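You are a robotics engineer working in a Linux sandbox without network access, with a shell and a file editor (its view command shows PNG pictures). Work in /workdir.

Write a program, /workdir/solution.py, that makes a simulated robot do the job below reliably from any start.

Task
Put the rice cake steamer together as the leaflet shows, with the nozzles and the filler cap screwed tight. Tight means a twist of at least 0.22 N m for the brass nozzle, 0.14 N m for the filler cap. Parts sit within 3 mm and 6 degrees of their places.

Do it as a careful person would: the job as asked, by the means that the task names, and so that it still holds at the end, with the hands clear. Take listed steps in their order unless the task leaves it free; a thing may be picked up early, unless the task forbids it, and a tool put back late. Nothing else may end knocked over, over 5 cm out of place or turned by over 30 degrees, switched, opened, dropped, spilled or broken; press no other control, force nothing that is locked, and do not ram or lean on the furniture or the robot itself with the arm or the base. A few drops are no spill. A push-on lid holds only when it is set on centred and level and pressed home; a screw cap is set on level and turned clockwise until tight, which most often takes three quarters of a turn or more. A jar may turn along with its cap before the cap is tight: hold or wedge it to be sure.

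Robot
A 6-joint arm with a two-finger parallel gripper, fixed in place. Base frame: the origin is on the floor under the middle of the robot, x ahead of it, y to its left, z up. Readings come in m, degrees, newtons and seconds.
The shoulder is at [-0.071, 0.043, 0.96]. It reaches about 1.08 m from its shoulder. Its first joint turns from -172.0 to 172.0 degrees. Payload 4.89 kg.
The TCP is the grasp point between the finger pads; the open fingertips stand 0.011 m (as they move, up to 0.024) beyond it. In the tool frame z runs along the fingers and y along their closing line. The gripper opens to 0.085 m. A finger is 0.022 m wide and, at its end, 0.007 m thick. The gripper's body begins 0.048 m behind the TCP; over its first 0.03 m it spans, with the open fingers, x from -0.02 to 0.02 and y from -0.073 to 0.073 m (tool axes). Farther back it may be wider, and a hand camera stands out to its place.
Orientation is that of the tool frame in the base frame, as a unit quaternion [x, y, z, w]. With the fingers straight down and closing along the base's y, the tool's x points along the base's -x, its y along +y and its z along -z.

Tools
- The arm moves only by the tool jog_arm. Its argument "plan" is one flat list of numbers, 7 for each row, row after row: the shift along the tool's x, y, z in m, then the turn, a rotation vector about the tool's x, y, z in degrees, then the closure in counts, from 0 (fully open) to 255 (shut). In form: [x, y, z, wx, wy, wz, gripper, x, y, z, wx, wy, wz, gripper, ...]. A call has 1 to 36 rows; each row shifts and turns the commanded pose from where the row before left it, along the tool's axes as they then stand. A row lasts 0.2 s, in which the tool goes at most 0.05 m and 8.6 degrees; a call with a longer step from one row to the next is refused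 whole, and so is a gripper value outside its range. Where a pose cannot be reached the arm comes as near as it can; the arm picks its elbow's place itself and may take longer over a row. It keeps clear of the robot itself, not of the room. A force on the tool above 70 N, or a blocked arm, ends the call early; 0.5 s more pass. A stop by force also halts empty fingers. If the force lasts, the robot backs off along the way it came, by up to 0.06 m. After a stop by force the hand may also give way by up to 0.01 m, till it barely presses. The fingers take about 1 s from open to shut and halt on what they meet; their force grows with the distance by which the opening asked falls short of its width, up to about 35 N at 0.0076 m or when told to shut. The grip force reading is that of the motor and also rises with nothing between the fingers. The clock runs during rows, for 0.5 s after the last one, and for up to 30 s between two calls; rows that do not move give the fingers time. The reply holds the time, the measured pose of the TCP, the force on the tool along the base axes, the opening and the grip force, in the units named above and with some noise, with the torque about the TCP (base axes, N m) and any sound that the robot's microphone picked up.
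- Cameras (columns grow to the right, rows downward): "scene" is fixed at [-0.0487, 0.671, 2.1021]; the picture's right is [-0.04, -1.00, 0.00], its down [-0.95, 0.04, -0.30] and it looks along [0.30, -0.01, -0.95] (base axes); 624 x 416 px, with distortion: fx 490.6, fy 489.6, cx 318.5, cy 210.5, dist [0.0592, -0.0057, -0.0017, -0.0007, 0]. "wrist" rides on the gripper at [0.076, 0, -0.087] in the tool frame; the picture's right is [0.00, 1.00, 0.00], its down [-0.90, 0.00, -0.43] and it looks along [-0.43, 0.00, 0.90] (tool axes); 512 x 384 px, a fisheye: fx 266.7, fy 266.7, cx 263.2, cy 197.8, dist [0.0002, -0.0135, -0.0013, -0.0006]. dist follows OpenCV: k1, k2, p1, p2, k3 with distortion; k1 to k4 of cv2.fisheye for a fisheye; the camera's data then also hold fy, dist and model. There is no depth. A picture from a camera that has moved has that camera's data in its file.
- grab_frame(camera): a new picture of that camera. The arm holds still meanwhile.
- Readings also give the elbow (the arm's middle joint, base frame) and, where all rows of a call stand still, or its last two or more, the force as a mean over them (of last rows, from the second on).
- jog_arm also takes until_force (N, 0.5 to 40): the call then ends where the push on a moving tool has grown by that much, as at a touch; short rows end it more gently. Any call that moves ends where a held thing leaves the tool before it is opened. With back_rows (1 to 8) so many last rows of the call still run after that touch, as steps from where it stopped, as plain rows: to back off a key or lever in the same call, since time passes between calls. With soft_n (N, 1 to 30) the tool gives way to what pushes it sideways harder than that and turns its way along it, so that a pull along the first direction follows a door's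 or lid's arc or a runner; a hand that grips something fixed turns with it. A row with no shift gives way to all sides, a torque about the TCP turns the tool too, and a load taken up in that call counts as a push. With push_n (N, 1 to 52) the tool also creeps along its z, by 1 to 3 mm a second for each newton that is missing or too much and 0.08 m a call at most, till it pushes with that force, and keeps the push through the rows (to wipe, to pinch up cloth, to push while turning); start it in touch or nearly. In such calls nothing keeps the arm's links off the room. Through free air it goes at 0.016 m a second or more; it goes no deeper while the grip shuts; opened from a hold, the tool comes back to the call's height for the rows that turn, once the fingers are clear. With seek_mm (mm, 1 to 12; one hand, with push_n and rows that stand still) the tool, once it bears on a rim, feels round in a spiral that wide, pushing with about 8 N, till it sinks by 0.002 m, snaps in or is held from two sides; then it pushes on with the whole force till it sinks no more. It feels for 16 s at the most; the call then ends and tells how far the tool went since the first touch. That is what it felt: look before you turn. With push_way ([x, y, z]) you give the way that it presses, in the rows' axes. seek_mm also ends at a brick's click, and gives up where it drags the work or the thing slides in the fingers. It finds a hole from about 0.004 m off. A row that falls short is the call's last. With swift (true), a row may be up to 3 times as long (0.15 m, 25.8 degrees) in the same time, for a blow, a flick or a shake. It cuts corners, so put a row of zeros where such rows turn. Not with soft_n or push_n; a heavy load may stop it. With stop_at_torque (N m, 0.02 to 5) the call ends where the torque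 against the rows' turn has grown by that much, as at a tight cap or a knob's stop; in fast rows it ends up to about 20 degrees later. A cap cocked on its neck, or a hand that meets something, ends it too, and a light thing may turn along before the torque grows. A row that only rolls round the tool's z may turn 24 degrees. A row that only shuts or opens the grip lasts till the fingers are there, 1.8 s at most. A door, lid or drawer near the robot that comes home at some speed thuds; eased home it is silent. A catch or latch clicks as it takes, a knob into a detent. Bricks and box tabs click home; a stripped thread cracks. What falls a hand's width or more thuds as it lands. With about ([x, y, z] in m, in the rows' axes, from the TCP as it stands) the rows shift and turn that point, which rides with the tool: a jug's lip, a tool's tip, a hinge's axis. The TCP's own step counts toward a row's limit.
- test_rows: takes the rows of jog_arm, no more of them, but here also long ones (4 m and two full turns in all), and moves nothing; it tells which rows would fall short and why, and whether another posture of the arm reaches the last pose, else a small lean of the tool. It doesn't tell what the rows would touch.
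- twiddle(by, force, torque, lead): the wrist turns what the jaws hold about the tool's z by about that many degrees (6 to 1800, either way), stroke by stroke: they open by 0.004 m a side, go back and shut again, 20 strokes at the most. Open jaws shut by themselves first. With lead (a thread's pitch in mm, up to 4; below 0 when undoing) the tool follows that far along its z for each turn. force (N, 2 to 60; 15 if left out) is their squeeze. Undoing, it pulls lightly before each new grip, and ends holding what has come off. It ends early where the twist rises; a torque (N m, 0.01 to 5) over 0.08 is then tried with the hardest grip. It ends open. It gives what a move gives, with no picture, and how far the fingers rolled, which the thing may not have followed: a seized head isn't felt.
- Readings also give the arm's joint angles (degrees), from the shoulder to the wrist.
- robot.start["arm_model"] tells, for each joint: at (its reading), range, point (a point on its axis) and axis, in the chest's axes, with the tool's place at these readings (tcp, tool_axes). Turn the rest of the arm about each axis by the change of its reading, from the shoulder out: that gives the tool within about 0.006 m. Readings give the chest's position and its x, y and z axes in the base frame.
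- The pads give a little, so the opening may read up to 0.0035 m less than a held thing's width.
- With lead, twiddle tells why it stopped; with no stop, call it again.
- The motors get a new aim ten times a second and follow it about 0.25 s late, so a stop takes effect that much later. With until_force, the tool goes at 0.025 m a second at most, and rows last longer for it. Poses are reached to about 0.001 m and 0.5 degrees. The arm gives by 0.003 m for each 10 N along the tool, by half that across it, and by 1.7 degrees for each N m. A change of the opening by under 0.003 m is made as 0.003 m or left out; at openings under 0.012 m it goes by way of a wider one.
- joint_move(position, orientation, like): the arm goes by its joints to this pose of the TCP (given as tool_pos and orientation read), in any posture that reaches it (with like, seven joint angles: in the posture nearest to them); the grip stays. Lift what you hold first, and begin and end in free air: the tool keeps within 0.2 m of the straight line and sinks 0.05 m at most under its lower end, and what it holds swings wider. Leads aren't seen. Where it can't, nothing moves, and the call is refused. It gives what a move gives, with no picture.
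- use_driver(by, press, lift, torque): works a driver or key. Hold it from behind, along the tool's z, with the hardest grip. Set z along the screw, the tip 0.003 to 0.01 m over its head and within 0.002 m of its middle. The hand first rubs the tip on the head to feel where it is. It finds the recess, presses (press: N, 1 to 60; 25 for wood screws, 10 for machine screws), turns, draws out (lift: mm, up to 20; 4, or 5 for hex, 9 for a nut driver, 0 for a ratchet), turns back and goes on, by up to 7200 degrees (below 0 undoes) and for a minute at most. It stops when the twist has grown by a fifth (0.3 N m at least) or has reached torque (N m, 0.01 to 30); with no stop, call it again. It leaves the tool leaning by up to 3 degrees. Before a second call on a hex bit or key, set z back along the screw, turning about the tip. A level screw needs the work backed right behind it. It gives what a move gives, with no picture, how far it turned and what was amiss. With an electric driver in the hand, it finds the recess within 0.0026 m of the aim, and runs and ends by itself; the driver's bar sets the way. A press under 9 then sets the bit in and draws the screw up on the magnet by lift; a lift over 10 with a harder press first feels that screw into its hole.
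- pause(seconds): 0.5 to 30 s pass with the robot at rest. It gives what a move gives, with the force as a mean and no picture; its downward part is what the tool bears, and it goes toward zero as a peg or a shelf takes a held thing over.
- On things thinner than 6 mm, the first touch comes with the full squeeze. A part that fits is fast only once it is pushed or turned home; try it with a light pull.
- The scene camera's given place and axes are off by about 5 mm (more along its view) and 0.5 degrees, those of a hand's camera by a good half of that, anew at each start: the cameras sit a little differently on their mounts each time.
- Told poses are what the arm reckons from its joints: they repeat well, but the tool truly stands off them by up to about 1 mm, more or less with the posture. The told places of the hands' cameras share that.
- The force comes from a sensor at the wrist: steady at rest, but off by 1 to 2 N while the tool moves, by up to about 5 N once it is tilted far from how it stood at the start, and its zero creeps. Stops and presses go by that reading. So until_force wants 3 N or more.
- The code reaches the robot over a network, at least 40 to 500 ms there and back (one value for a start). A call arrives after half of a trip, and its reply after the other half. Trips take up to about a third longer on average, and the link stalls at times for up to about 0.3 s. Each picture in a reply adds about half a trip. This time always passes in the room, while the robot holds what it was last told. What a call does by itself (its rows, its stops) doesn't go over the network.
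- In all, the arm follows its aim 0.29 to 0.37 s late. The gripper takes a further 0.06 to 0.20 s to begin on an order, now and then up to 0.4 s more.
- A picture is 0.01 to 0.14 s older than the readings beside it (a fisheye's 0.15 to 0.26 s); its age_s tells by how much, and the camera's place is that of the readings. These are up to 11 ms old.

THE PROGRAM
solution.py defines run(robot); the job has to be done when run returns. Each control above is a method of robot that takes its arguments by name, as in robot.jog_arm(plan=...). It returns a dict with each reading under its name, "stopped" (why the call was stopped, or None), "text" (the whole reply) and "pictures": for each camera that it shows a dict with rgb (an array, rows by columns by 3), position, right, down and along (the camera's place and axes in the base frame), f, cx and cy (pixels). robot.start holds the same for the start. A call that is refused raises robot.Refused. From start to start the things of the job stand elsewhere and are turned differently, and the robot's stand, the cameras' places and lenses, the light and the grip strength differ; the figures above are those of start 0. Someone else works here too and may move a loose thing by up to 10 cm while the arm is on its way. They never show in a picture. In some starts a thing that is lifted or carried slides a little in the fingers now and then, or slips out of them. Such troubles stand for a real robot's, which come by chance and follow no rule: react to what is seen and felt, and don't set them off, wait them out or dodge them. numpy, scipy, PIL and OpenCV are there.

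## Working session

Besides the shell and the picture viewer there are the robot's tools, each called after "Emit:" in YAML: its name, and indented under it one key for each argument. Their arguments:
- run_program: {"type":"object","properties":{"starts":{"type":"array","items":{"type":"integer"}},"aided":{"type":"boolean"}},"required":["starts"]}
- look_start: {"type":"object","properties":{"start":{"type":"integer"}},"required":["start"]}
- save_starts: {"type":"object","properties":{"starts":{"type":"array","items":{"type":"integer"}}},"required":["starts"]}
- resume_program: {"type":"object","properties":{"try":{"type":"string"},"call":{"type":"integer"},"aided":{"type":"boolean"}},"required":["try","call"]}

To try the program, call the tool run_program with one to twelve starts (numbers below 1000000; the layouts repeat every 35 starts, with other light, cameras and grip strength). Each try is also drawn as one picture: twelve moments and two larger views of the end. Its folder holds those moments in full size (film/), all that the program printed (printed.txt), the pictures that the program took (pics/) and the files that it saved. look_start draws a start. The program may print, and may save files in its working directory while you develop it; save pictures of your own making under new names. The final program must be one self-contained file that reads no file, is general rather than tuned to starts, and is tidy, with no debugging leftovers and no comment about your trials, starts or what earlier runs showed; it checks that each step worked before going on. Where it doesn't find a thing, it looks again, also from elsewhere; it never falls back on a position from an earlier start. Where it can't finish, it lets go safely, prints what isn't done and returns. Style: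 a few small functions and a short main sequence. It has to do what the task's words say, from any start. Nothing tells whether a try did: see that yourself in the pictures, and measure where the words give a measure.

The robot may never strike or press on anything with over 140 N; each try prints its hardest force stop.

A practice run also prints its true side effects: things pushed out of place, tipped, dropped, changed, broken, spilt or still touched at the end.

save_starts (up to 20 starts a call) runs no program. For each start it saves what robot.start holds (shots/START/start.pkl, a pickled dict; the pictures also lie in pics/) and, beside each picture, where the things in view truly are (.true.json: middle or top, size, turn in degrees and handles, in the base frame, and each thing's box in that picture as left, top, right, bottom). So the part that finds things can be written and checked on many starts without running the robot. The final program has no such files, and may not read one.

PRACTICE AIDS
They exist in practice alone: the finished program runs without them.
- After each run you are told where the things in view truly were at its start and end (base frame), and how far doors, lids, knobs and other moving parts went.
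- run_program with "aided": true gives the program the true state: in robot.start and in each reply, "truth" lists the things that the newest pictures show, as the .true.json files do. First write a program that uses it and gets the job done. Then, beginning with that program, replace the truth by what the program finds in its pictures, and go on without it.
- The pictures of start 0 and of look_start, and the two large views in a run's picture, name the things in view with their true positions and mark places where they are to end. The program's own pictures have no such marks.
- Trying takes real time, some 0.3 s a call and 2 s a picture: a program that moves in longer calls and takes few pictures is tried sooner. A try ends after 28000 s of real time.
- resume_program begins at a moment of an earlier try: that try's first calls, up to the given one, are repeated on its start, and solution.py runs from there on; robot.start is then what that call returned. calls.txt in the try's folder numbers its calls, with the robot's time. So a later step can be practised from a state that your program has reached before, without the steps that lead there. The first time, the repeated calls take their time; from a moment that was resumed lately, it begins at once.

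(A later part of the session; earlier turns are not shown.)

View /workdir/dev/a.png

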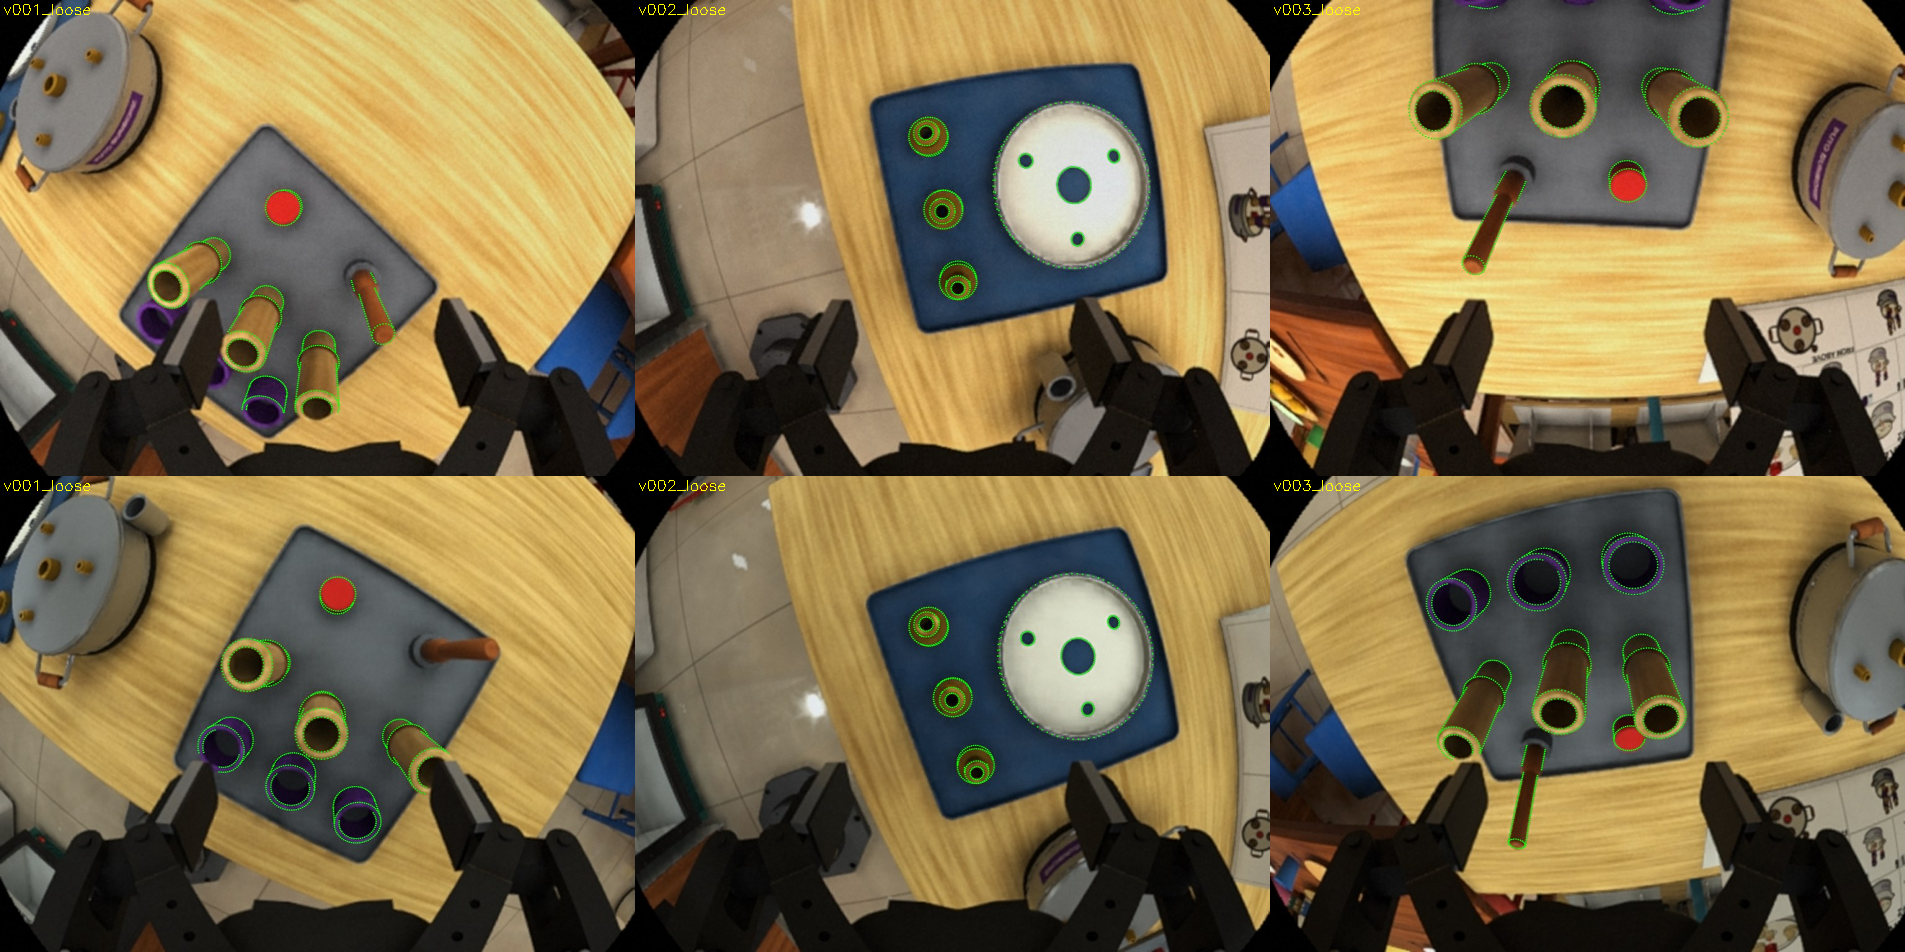

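```bash
cd /workdir; ls; ls src dev runs; wc -l src/*; cat src/10_shapes.py
```

```text
dev
pics
runs
shots
solution.py
src
start0
dev:
a.png
b.png
ba.py
ba0.pkl
build.py
devhooks.py
ed.py
geo.py
grid.py
head0.py
lib0.py
m0.png
m1.png
m2.png
m3.png
meas.py
montage.py
mount0.pkl
t1.py
t2.py
t_detect.py
t_plan.py
tune.py
tv.py
x1.py
x2.py
x3.py
x4.py

runs:
002_start1
003_start0
004_start0
005_start0
006_start0
007_start0
008_start0
009_start0
010_start0
011_start0
012_start1
012_start2
012_start3
012_start4

src:
10_shapes.py
20_vision.py
30_plan.py
40_arm.py
50_job.py
60_steps.py
  125 src/10_shapes.py
  226 src/20_vision.py
  181 src/30_plan.py
   56 src/40_arm.py
  113 src/50_job.py
  198 src/60_steps.py
  899 total
"""Puts the rice cake steamer together: dish, nozzles, filler cap, tubes, sleeves, push stick."""
from dataclasses import dataclass

import cv2
import numpy as np
from scipy.spatial.transform import Rotation

MM = 0.001
UP = np.array([0.0, 0.0, 1.0])


class Trouble(Exception):
    """A step cannot be finished."""


# ---------------------------------------------------------------- poses

def pose_of(position, axes=np.eye(3)):
    pose = np.eye(4)
    pose[:3, :3], pose[:3, 3] = axes, position
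    return pose


def turn(degrees):
    return Rotation.from_rotvec(degrees, degrees=True).as_matrix()


def turn_of(axes):
    return Rotation.from_matrix(axes).as_rotvec(degrees=True)


def moved(pose, points):
    return np.asarray(points) @ pose[:3, :3].T + pose[:3, 3]


def shifted(pose, shift):
    return pose_of(pose[:3, 3] + shift, pose[:3, :3])


def polar(radius, degrees, z=0.0):
    a = np.radians(degrees)
    return np.stack(np.broadcast_arrays(radius * np.cos(a), radius * np.sin(a), z), -1)


def bearing(vector):
    return np.degrees(np.arctan2(vector[1], vector[0]))


def wrapped(degrees):
    return (degrees + 180.0) % 360.0 - 180.0


def lean_of(pose):
    return np.degrees(np.arccos(np.clip(pose[2, 2], -1, 1)))


def apart(a, b):
    return float(np.hypot(*(a[:2, 3] - b[:2, 3])))


# ---------------------------------------------------------------- the parts (mm, from the foot's middle)

@dataclass
class Shape:
    """solids: upright pipes (x, y, foot, top, bore radius, radius, edges that show), with the edges
    b(ase), o(uter rim), i(nner rim), s(ides). colours: rings (height, radius, colour) that tell the part."""
    solids: list
    colours: list
    radius: float
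    height: float


STUDS = polar(54.0, np.array([90.0, 210.0, 330.0]))
HOLDER = polar(102.0, 130.0)
SHAPES = {
    'boiler': Shape([(0, 0, 0, 76, 0, 84.5, 'o'), (0, 0, 78, 94, 7.4, 11, 'bos'), (0, 0, 94, 96, 7.4, 9, 'i'),
                     (*HOLDER[:2], 10, 64.5, 11, 14, 'i'), (104, 0, 45, 66, 0, 26, ''), (-104, 0, 45, 66, 0, 26, '')]
                    + [(x, y, 78, 94, 2.5, 5.5, 'is') for x, y, _ in STUDS],
                    [(78, 32, 'grey'), (78, 74, 'grey'), (95, 9, 'brass'), (78, 105, 'wood')], 85, 96),
    'dish': Shape([(0, 0, 0, 3, 18, 44, 'i'), (0, 0, 0.5, 15.8, 77.5, 80.5, 'bo')]
                  + [(x, y, 0, 3, 6.75, 9, 'i') for x, y, _ in STUDS],
                  [(3, 25, 'white'), (3, 42, 'white'), (3, 12, 'blue')], 80.5, 16),
    'nozzle': Shape([(0, 0, 0.4, 12.5, 6, 17.8, 'bos'), (0, 0, 12.5, 29.6, 6, 11, 'os'), (0, 0, 29.6, 32, 6.2, 9, 'i')],
                    [(12, 15, 'brass'), (31, 9, 'brass'), (32, 2, 'dark')], 18, 32),
    'cap': Shape([(0, 0, 0.6, 19.8, 0, 16, 'bos'), (0, 0, 19.8, 22, 0, 13, '')],
                 [(22, 4, 'red'), (22, 13, 'red')], 16, 22),
    'tube': Shape([(0, 0, 0, 36, 11.6, 17, 'bs'), (0, 0, 37, 38.8, 11.6, 19.8, 'o'), (0, 0, 40, 108.3, 11.6, 17, 'os'),
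                   (0, 0, 108.3, 110, 11.6, 15, 'i')],
                  [(110, 14, 'wood'), (110, 3, 'dark'), (110, 8, 'dark')], 20, 110),
    'sleeve': Shape([(0, 0, 0.8, 39.7, 17.75, 22.2, 'bos'), (0, 0, 1, 38.7, 17.75, 21, 'i')],
                    [(40, 20, 'purple')], 22, 40),
    'stick': Shape([(0, 0, 0, 50.3, 0, 10.1, 'bs'), (0, 0, 54, 137.2, 0, 7, 'os')],
                   [(136, 4, 'brown'), (105, 4, 'brown'), (75, 4, 'brown'), (40, 7, 'brown')], 10, 138),
}
STANDS = {'stick': ((0, 0, 0, 20, 10.5, 17, ''),)}
# hue from, hue to, least and most saturation, least and most brightness
COLOURS = {'red': (-14, 12, 0.6, 1, 0.3, 1), 'purple': (-105, -65, 0.35, 1, 0.08, 1),
           'blue': (-165, -130, 0.35, 1, 0.1, 1), 'brass': (30, 62, 0.6, 1, 0.2, 1),
           'wood': (28, 64, 0.2, 0.72, 0.4, 1), 'brown': (5, 31, 0.5, 1, 0.12, 1),
           'grey': (-180, 180, 0, 0.3, 0.25, 0.85), 'white': (-180, 180, 0, 0.25, 0.6, 1),
           'dark': (-180, 180, 0, 1, 0, 0.36)}


@dataclass(eq=False)
class Thing:
    """A part at a pose, with the solids of the parts that are fitted to it."""
    kind: str
    pose: np.ndarray
    fitted: tuple = ()

    def at(self, pose):
        return Thing(self.kind, pose, self.fitted)

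    @property
    def solids(self):
        return [*self.shape.solids, *self.fitted]

    @property
    def shape(self):
        return SHAPES[self.kind]

    @property
    def foot(self):
        return self.pose[:3, 3]
```

```bash
cd /workdir; cat src/20_vision.py
```

```text
# ---------------------------------------------------------------- seeing

def nudge(step):
    """The pose for a shift in mm and a turn in degrees."""
    return pose_of(step[:3] * MM, turn(step[3:]))


def finger_tip(opening):
    """How far the fingertips stand beyond the TCP."""
    return np.sqrt(0.05715 ** 2 - (opening / 2 - 0.0049) ** 2) - 0.0328


class View:
    """A picture with its camera's pose, and the hand if that shows in it."""

    def __init__(self, picture, mount=np.eye(4), tool=None, opening=0.0):
        self.lens, self.tool, self.opening = picture, tool, opening
        axes = np.array([picture['right'], picture['down'], picture['along']], float).T
        self.pose = pose_of(picture['position'], Rotation.from_matrix(axes).as_matrix()) @ mount
        rgb = np.asarray(picture['rgb'], np.float32) / 255
        self.image = cv2.GaussianBlur(np.sqrt(rgb + 0.03), (0, 0), 0.7)
        hue, saturation, value = cv2.split(cv2.cvtColor(cv2.GaussianBlur(rgb, (0, 0), 0.5), cv2.COLOR_RGB2HSV))
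        hue, value = wrapped(hue), np.minimum(value / np.percentile(value, 95), 1)
        self.colours = {name: ((hue >= h0) & (hue <= h1) & (saturation >= s0) & (saturation <= s1)
                               & (value >= v0) & (value <= v1)).astype(np.float32)
                        for name, (h0, h1, s0, s1, v0, v1) in COLOURS.items()}
        soft = cv2.GaussianBlur(self.image, (0, 0), 0.8)
        gx, gy = np.gradient(soft, axis=1), np.gradient(soft, axis=0)
        self.slopes = np.dstack([(gx * gx).sum(2), 2 * (gx * gy).sum(2), (gy * gy).sum(2)])

    def pixels(self, points, mount=np.eye(4)):
        x, y, z = np.moveaxis(moved(np.linalg.inv(self.pose @ mount), points), -1, 0)
        k = self.lens['dist']
        if self.lens['model'] == 'fisheye':
            r = np.hypot(x, y) + 1e-9
            t = np.arctan2(r, z)
            scale = np.where(t < 1.05, t * np.polyval([k[3], k[2], k[1], k[0], 1], t * t), 9.0) / r
            u, v = x * scale, y * scale
        else:
            a, b = x / z, y / z
            r2 = a * a + b * b
            scale = np.where((r2 < 2) & (z > 0), np.polyval([k[4], k[1], k[0], 1], r2), 9.0)
            u = a * scale + 2 * k[2] * a * b + k[3] * (r2 + 2 * a * a)
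            v = b * scale + k[2] * (r2 + 2 * b * b) + 2 * k[3] * a * b
        return np.stack([self.lens['f'] * u + self.lens['cx'], self.lens['fy'] * v + self.lens['cy']], -1)

    def shows(self, points, others=()):
        """Which points lie in the picture, hidden neither by the hand nor by the other things."""
        pixels, eye = self.pixels(points), self.pose[:3, 3]
        free = np.all((pixels > 4) & (pixels < np.array(self.image.shape[1::-1]) - 5), -1)
        if self.tool is not None:
            free &= ~behind_hand(points, eye, self.tool, self.opening)
        for other in others:
            free &= ~behind(other, points, eye, -1.0)
        return free


def sample(image, pixels, how=cv2.INTER_LINEAR):
    return cv2.remap(image, pixels.astype(np.float32), None, how)


def slab(start, way, low, high):
    """The span of t for which start + t * way lies between low and high."""
    way = np.where(np.abs(way) < 1e-9, 1e-9, way)
    a, b = (low - start) / way, (high - start) / way
    return np.minimum(a, b), np.maximum(a, b)


def behind(thing, points, eye, shrink):
    """Which points a thing hides from the eye, its walls thinned by shrink mm."""
    inverse = np.linalg.inv(thing.pose)
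    start = moved(inverse, points) / MM
    way = moved(inverse, eye) / MM - start
    hidden = np.zeros(len(start), bool)
    for x, y, foot, top, bore, radius, _ in thing.solids:
        t0, t1 = slab(start[:, 2], way[:, 2], foot + shrink, top - shrink)
        t0, t1 = np.maximum(t0, 0), np.minimum(t1, 1)
        p, d = start[:, :2] - (x, y), way[:, :2]
        nearest = np.clip(-(p * d).sum(1) / ((d * d).sum(1) + 1e-9), t0, t1)
        r0, r1, least = (np.linalg.norm(p + t[:, None] * d, axis=1) for t in (t0, t1, nearest))
        hidden |= (t0 < t1) & (least < radius - shrink) & (np.maximum(r0, r1) > bore + shrink)
    return hidden


def behind_hand(points, eye, tool, opening):
    inverse = np.linalg.inv(tool)
    start = moved(inverse, points) / MM
    way = moved(inverse, eye) / MM - start
    half, tip = opening / 2 / MM, finger_tip(opening) / MM
    boxes = [((-12.5, half - 1.5, tip - 40), (12.5, half + 9, tip + 1.5)),
             ((-10, half, tip - 45), (10, half + 16, tip - 12)),
             ((-21, half - 1, -90), (21, 75, tip - 41)), ((-40, 0, -60), (21, 45, -47))]
    hidden = np.zeros(len(start), bool)
    for side in (np.array([1, 1, 1]), np.array([1, -1, 1])):
        for low, high in boxes:
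            t0, t1 = slab(start * side, way * side, np.array(low), np.array(high))
            hidden |= np.maximum(t0.max(1), 0) < np.minimum(t1.min(1), 1)
    return hidden


def outline(view, thing, others=()):
    """The points of a thing's edges that show in a view (its own frame) and their normals in the picture."""
    eye = moved(np.linalg.inv(thing.pose), view.pose[:3, 3]) / MM
    points, ways = [], []
    for x, y, foot, top, bore, radius, edges in thing.solids:
        for edge, z, r in (('b', foot, radius), ('o', top, radius), ('i', top, bore)):
            if edge in edges:
                angles = np.linspace(0, 360, int(np.clip(3 * r, 24, 90)), endpoint=False)
                points.append(polar(r, angles, z) + (x, y, 0))
                ways.append(polar(1.0, angles + 90))
        distance = np.hypot(eye[0] - x, eye[1] - y)
        if 's' in edges and distance > 1.2 * radius:
            heights = np.arange(foot + 2, top - 1, 2.0 / np.sin(np.arctan2(distance, abs(eye[2] - top))))
            for side in (-1, 1):
                angle = bearing(eye - (x, y, 0)) + side * np.degrees(np.arccos(radius / distance))
                points.append(polar(radius, angle, heights) + (x, y, 0))
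                ways.append(np.tile(UP, (len(heights), 1)))
    points, ways = np.vstack(points) * MM, np.vstack(ways) * 0.1 * MM
    placed = moved(thing.pose, points)
    free = view.shows(placed, others) & ~behind(thing, placed, view.pose[:3, 3], 0.15)
    along = view.pixels(moved(thing.pose, points + ways)) - view.pixels(placed)
    normals = along[:, ::-1] * (1, -1) / (np.linalg.norm(along, axis=1, keepdims=True) + 1e-12)
    return points[free], normals[free]


def find_edges(view, pixels, normals, reach):
    """How far along each normal the picture's edge lies (px), and how much that counts (0 to 1)."""
    steps = np.arange(-reach - 0.5, reach + 0.51, 0.125)
    lines = sample(view.image, pixels[:, None] + steps[:, None] * normals[:, None], cv2.INTER_CUBIC)
    slope = np.linalg.norm(lines[:, 8:] - lines[:, :-8], axis=2)
    peaks = np.zeros_like(slope)
    peaks[:, 1:-1] = slope[:, 1:-1] * (slope[:, 1:-1] >= np.maximum(slope[:, :-2], slope[:, 2:]))
    best = (peaks * np.exp(-0.5 * (steps[4:-4] / reach) ** 2)).argmax(1)
    return steps[4:-4][best], np.clip((peaks[np.arange(len(best)), best] - 0.008) / 0.03, 0, 1)


def best_guesses(view, thing, spread, frame, others, count=4):
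    """The steps (as for nudge, in frame) within about twice spread whose outline lies best on edges."""
    points, normals = outline(view, thing, others)
    if len(points) < 12:
        return []
    points, (nx, ny) = points[::1 + len(points) // 160], normals[::1 + len(points) // 160].T
    steps = np.random.default_rng(0).normal(size=(500 * np.count_nonzero(spread) - 500, 6)) * spread
    local = moved(np.linalg.inv(frame) @ thing.pose, points)
    tried = moved(frame, local @ turn(steps[:, 3:]).transpose(0, 2, 1) + steps[:, None, :3] * MM)
    slope = (sample(view.slopes, view.pixels(tried)) * np.c_[nx * nx, nx * ny, ny * ny]).sum(2)
    score = np.minimum(np.sqrt(np.abs(slope)), 0.04).mean(1)
    return [np.zeros(6)] + list(steps[np.argsort(-score)[:count]])


def refine(views, thing, step, spread, frame, others):
    """Fits the outline to the edges. step and spread: six figures for the thing, six for the camera's mount.
    Gives the step, the pose and the share of the outline that lies on an edge."""
    free = np.flatnonzero(spread)
    local = np.linalg.inv(frame) @ thing.pose

    def pose_at(s):
        return frame @ nudge(s[:6]) @ local

    for reach in (4.0, 2.5, 1.5, 1.5, 1.5):
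        rows, gaps, weights = [], [], []
        for view in views:
            points, normals = outline(view, thing.at(pose_at(step)), others)
            if len(points) < 12:
                return step, pose_at(step), 0.0
            pixels, *near = (view.pixels(moved(pose_at(s), points), nudge(s[6:]))
                             for s in [step, *(step + 0.01 * np.eye(12)[free])])
            gap, weight = find_edges(view, pixels, normals, reach)
            rows.append(((np.array(near) - pixels) * normals).sum(2).T / 0.01)
            gaps.append(gap)
            weights.append(weight)
        rows, gaps, weights = np.vstack(rows), np.concatenate(gaps), np.concatenate(weights)
        change, prior = np.zeros(len(free)), 1 / spread[free] ** 2
        for _ in range(6):
            trust = weights / (1 + ((gaps - rows @ change) / (0.3 * reach)) ** 2)
            change = np.linalg.solve(rows.T * trust @ rows + np.diag(prior), rows.T * trust @ gaps - prior * step[free])
        step = step + change @ np.eye(12)[free]
    return step, pose_at(step), float(np.mean(np.minimum(2 * weights, 1) * (np.abs(gaps - rows @ change) < 0.9)))


def fit(view, thing, spread, others=(), frame=None):
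    """The pose near a thing's own that matches the view best, and how well (0 to 1).
    spread: how far off it may be along (mm) and about (degrees) the axes of frame."""
    frame = pose_of(thing.foot) if frame is None else frame
    spread = np.array(spread, float)
    fits = [refine([view], thing, np.r_[step, np.zeros(6)], np.r_[spread, np.zeros(6)], frame, others)[1:]
            for step in best_guesses(view, thing, spread, frame, others)]
    return max(fits, key=lambda f: f[1], default=(thing.pose, 0.0))


def spot(view, kind, middle, span, step, count):
    """The places within span of middle where the colours of an upright part show best, with their scores."""
    shape = SHAPES[kind]
    ticks = np.arange(-span, span, step)
    grid = np.stack(np.broadcast_arrays(ticks[None, :], ticks[:, None], 0.0), -1) + middle
    planes, score = {}, np.ones(grid.shape[:2], np.float32)
    for z, radius, colour in shape.colours:
        if z not in planes:
            planes[z] = view.pixels(grid + UP * z * MM)
        cells = int(np.ceil(radius * MM / step))
        ring = np.zeros((2 * cells + 1,) * 2, np.float32)
        spots = np.rint(polar(radius * MM / step, np.arange(0, 360, 5.0))[:, :2]).astype(int) + cells
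        np.add.at(ring, tuple(spots.T), 1 / len(spots))
        score *= cv2.filter2D(sample(view.colours[colour], planes[z]), -1, ring)
    score, found = cv2.GaussianBlur(score, (0, 0), 1.0), []
    for _ in range(count):
        row, column = np.unravel_index(score.argmax(), score.shape)
        found.append((grid[row, column], float(score[row, column])))
        cv2.circle(score, (int(column), int(row)), int(1.2 * shape.radius * MM / step), 0, -1)
    return found


def detect(view, kind, middle, span, others=(), count=5):
    """The upright parts of a kind that a view shows within span of middle, the best first."""
    found = []
    for place, score in spot(view, kind, middle, span, 1.5 * MM, count):
        if score > 0.12:
            starts = [Thing(kind, pose_of(place, turn(UP * yaw)), STANDS.get(kind, ()))
                      for yaw in TURNS.get(kind, [0])]
            spread = (3, 3, 0, 0, 0, 8 if kind in TURNS else 0)
            found.append(max((fit(view, start, spread, others) for start in starts), key=lambda f: f[1]) + (score,))
    return sorted(found, key=lambda f: -f[1])


TURNS = {'boiler': range(0, 360, 24), 'dish': range(0, 120, 24)}
```

```bash
cd /workdir; cat src/30_plan.py src/40_arm.py
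```

```text
# ---------------------------------------------------------------- reach and room

def hand_axes(heading, tilt):
    """Fingers down, closing level, the camera toward heading, the fingertips swung that way by tilt."""
    return turn(UP * heading) @ turn([0, -tilt, 0]) @ np.diag([1.0, -1.0, -1.0])


class Body:
    """The arm's measures, for poses of the tool (one, or an array of them)."""

    def __init__(self, start):
        model = start['arm_model']
        base, shoulder, _, elbow, wrist1, wrist2, wrist3 = np.array(model['point'])
        axis = np.array(model['axis'])
        self.base = base + start['chest position']
        self.span = sum(np.linalg.norm(np.cross(link, axis[1])) for link in (elbow - shoulder, wrist1 - elbow))
        self.aside = (wrist2 - base) @ axis[1]
        self.link = abs((wrist3 - wrist2) @ axis[5])
        self.length = (np.array(model['tcp']) - wrist2) @ axis[6]

    def wrist(self, tools):
        """The middles of the wrist's three housings, the reach that is left (m) and the last joint's angle."""
        third = tools[..., :3, 3] - self.length * tools[..., :3, 2]
        x, y, _ = np.moveaxis(third - self.base, -1, 0)
        across = polar(1.0, np.degrees(np.arctan2(y, x) - np.arcsin(self.aside / np.hypot(x, y))) + 90)
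        out = np.cross(tools[..., :3, 2], across)
        out /= np.linalg.norm(out, axis=-1, keepdims=True)
        second = third - self.link * out
        first = second - self.aside * across
        roll = np.degrees(np.arctan2((out * tools[..., :3, 1]).sum(-1), -(out * tools[..., :3, 0]).sum(-1)))
        return np.stack([first, second, third], -2), self.span - np.linalg.norm(first - self.base, axis=-1), roll

    def slack(self, tools):
        return self.wrist(tools)[1]

    def roll(self, tools):
        return self.wrist(tools)[2]

    def outward(self, point):
        return bearing(point - self.base)

    def drawn_in(self, tool, slack=0.012):
        """The pose, drawn toward the robot as far as it takes to reach it."""
        for _ in range(4):
            tool = shifted(tool, polar(min(self.slack(tool) - slack, 0), self.outward(tool[:3, 3])))
        return tool

    def room(self, tools, opening, things, load=None):
        """The least distance (m) of the hand, the wrist and a load (a thing, posed in the tool frame) from things."""
        balls = hand_balls(opening)
        if load is not None:
            levels = np.linspace(0, load.shape.height, 4)[:, None]
            skin = moved(load.pose, polar(load.shape.radius, np.arange(0, 360, 20), levels).reshape(-1, 3) * MM)
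            balls = np.vstack([balls, np.c_[skin, np.zeros(len(skin))]])
        points = balls[:, :3] @ np.swapaxes(tools[..., :3, :3], -1, -2) + tools[..., None, :3, 3]
        points = np.concatenate([points, self.wrist(tools)[0]], -2)
        radii = np.r_[balls[:, 3], 0.075, 0.065, 0.065]
        least = np.ones(tools.shape[:-2])
        for thing in things:
            px, py, pz = np.moveaxis(moved(np.linalg.inv(thing.pose), points) / MM, -1, 0)
            for x, y, foot, top, bore, radius, _ in thing.solids:
                r = np.hypot(px - x, py - y)
                gap = np.hypot(np.maximum(np.maximum(r - radius, bore - r), 0),
                               np.maximum(np.maximum(pz - top, foot - pz), 0))
                least = np.minimum(least, (gap * MM - radii).min(-1))
        return least


def hand_balls(opening):
    """Balls (x, y, z, radius in the tool frame) that fill the fingers, the gripper's body and the camera."""
    half, tip = opening / 2 / MM, finger_tip(opening) / MM
    side = [(x, half + 3.5, tip - back, 3.5) for x in (-7.5, 7.5) for back in (3.5, 12, 22)]
    side += [(0, half + 7, tip - 28, 10), (0, half + 14, tip - 48, 17), (0, half + 22, tip - 60, 20),
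             (0, min(half + 38, 55), -62, 22), (0, 25, -66, 22)]
    middle = [(0, 0, -66, 21), (0, 0, -95, 44), (0, 0, -140, 48), (0, 0, -185, 52), (45, 0, -115, 28),
              (80, -10, -98, 30), (80, 10, -98, 30)]
    return np.array(side + [(x, -y, z, r) for x, y, z, r in side] + middle) * MM


def between(start, goal, swing):
    """Poses from start to goal that swing about the upright by so many degrees and tip the short way."""
    tip = turn_of(turn(-UP * swing) @ goal[:3, :3] @ start[:3, :3].T)
    way = goal[:3, 3] - start[:3, 3]
    count = 2 * int(max(np.linalg.norm(way) / 0.046, np.hypot(swing, np.linalg.norm(tip)) / 8.2)) + 2
    return [pose_of(start[:3, 3] + s * way, turn(UP * swing * s) @ turn(tip * s) @ start[:3, :3])
            for s in np.arange(1, count + 1) / count]


def route(body, start, goal, opening, things, load=None):
    """Up, across and down to a goal, as low as leaves room, without winding the last joint past its end."""
    rough = wrapped(body.outward(goal[:3, 3]) - body.outward(start[:3, 3])) - body.roll(goal) + body.roll(start)
    swing = rough + wrapped(bearing(goal[:3, 1]) - bearing(start[:3, 1]) - rough)
    at_ends = body.room(np.array([start, goal]), opening, things, load).min()
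    for height in max(start[2, 3], goal[2, 3]) + np.arange(0, 0.3, 0.015):
        first, second = (shifted(end, UP * (height - end[2, 3])) for end in (start, goal))
        legs = [[body.drawn_in(pose, 0.008) for pose in between(*leg)]
                for leg in ((start, first, 0), (first, second, swing), (second, goal, 0))]
        rise, across, fall = (body.room(np.array(leg), opening, things, load).min() for leg in legs)
        if across > 0.022 and min(rise, fall) > min(at_ends, 0.01) - 0.002:
            return [pose for leg in legs for pose in leg[1::2]]
    raise Trouble('no free way for the arm')


# ---------------------------------------------------------------- grips

@dataclass
class Grip:
    """Where a part is held (mm): the width, the lowest height for the fingertips and the top of what they hold,
    the distance of that from the part's axis, the play before shutting, and the greatest tilt (degrees)."""
    width: float
    low: float
    top: float
    out: float = 0.0
    play: float = 16.0
    tilt: float = 40.0


GRIPS = {'dish': Grip(3, 4.5, 16, out=79, play=13, tilt=24), 'nozzle': Grip(22, 14.5, 30, tilt=28),
         'cap': Grip(32, 7, 22, play=13, tilt=24), 'tube': Grip(34, 80, 108), 'sleeve': Grip(44, 17, 40, play=14),
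         'stick': Grip(14, 106, 136)}
EASE = 9


def grasp_pose(kind, heading, tilt, side=1):
    """The tool's pose in the frame of a part that it holds."""
    grip, axes = GRIPS[kind], hand_axes(heading, tilt)
    tip = grip.low + 11 * abs(np.sin(np.radians(tilt)))
    middle = (tip + grip.top) / 2
    beyond = finger_tip(grip.width * MM) - (middle - tip) * MM / np.cos(np.radians(tilt))
    return pose_of((UP * middle + side * grip.out * axes[:, 1]) * MM - beyond * axes[:, 2], axes)


def pose_cost(body, tools, rise, opening, things):
    """How bad these poses are for work that also needs the pose higher by rise; infinite where they won't do."""
    slack = np.minimum(body.slack(tools), body.slack(tools + pose_of(UP * rise) - np.eye(4))) / MM
    roll, room = np.abs(body.roll(tools)), body.room(tools, opening, things) / MM
    cost = 0.6 * np.maximum(28 - slack, 0) + np.interp(room, (1, 6, 14), (14, 2, 0)) + 0.3 * np.maximum(roll - 150, 0)
    return np.where((slack > 9) & (roll < 165) & (room > 1), cost, np.inf)


def plan_grasp(body, thing, goals, rise, things, roll):
    """The cost, the grasp and the goal that suit both the pick and the placing best.
    Each of the goals is a list of poses that the thing is to pass through, coming down by rise to the first."""
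    grip, best = GRIPS[thing.kind], (np.inf, None, None)
    opening, goals = (grip.width + grip.play) * MM, np.array(goals)
    for tilt in sorted(np.arange(-grip.tilt, grip.tilt + 1, 4), key=abs):
        for side in (1, -1) if grip.out else (1,):
            grasps = np.array([grasp_pose(thing.kind, heading, tilt, side) for heading in range(0, 360, 10)])
            picks = thing.pose @ grasps
            pick_costs = pose_cost(body, picks, 0.05, opening, things) + 0.01 * np.abs(body.roll(picks) - roll)
            for index in np.argsort(pick_costs)[:36 if grip.out else 1]:
                least = pick_costs[index] + 0.4 * abs(tilt) + 0.1 * tilt
                if least < best[0]:
                    places = goals @ grasps[index]
                    costs = (least + pose_cost(body, places, rise, opening, things).max(1)
                             + 0.02 * np.abs(body.roll(places[:, 0]) - body.roll(picks[index])))
                    if costs.min() < best[0]:
                        best = (costs.min(), grasps[index], goals[costs.argmin(), 0])
    return best


def plan_stroke(body, part, things):
    """The grasp to begin a clockwise stroke with, and the stroke's length (degrees): long, yet upright if it can be."""
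    grip, best = GRIPS[part.kind], []
    for tilt in sorted(np.arange(-grip.tilt, grip.tilt + 1, 4), key=abs):
        grasps = np.array([grasp_pose(part.kind, heading, tilt) for heading in np.arange(0, -720, -4)])
        fine = pose_cost(body, part.pose @ grasps, 0.03, (grip.width + EASE) * MM, things) < 13
        best = max(best, max(np.split(grasps, np.flatnonzero(~fine)), key=len)[1:], key=len)
        if 4 * len(best) > 130:
            break
    if len(best) < 10:
        raise Trouble(f'there is no room to turn the {part.kind}')
    return best[0], 4 * (len(best) - 1)


def helix(start, axis, degrees, drop=0.0):
    """Poses that swing clockwise about an upright axis and sink by drop on the way."""
    count = int(abs(degrees) / 23.5) + 1
    swings = [(s, turn(-UP * degrees * s)) for s in np.arange(1, count + 1) / count]
    return [pose_of(axis + swing @ (start[:3, 3] - axis) - UP * drop * s, swing @ start[:3, :3]) for s, swing in swings]

# ---------------------------------------------------------------- moving

class Arm:
    """The robot's controls in base-frame poses, with the latest readings."""

    def __init__(self, robot):
        self.robot, self.body, self.mount, self.closure = robot, Body(robot.start), np.eye(4), 0.0
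        self.read(robot.start)
        self.aim = self.tool

    def read(self, reply):
        self.tool = pose_of(reply['tool_pos'], Rotation.from_quat(reply['orientation']).as_matrix())
        self.force, self.torque = np.array(reply['force']), np.array(reply['wrist_torque'])
        self.opening, self.squeeze, self.stopped = reply['opening'], reply['gripper_force'], reply['stopped']
        self.reply = reply  #DEV
        dev_reply(self, reply)  #DEV

    def follow(self, path, step=0.048, rest=0, **options):
        """Goes through a path of poses and finger openings (m), by at most step per row, then rests some rows.
        Gives whether it got to the end."""
        rows = []
        for goal in path:
            if np.ndim(goal) == 0:
                self.closure = float(np.clip(255 * (1 - goal / 0.085), 0, 255))
                rows.append((0, 0, 0, 0, 0, 0, self.closure))
                continue
            shift, swing = goal[:3, 3] - self.aim[:3, 3], turn_of(self.aim[:3, :3].T @ goal[:3, :3]).round(6)
            most = 8.4 if swing[:2].any() or np.linalg.norm(shift) > MM else 23.8
            count = int(np.ceil(max(np.linalg.norm(shift) / step, np.linalg.norm(swing) / most) - 1e-6))
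            rows += [(*shift @ self.aim[:3, :3] @ turn(swing * i / count) / count, *swing / count, self.closure)
                     for i in range(count)]
            self.aim = goal
        rows += [(0, 0, 0, 0, 0, 0, self.closure)] * rest
        for first in range(0, len(rows), 36):
            self.read(self.robot.jog_arm(plan=np.ravel(rows[first:first + 36]).tolist(), **options))
            if self.stopped:
                self.aim = self.tool
                return False
        return True

    def settle(self, pose):
        """Goes straight to a pose nearby, in free air, and trims what the readings show to be left over."""
        self.follow([pose], 0.015, rest=1)
        for _ in range(2):
            shift, swing = pose[:3, 3] - self.tool[:3, 3], turn_of(pose[:3, :3] @ self.tool[:3, :3].T)
            shift, swing = shift * (np.abs(shift) > (0.6 * MM, 0.6 * MM, 1.2 * MM)), swing * (np.abs(swing) > 0.4)
            if not (shift.any() or swing.any()):
                break
            self.aim = pose_of(pose[:3, 3] - shift, turn(-swing) @ pose[:3, :3])
            self.follow([pose], rest=1)

    def look(self, camera='wrist'):
        picture = self.robot.grab_frame(camera=camera)['pictures'][camera]
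        return View(picture, self.mount, self.tool, self.opening) if camera == 'wrist' else View(picture)
```

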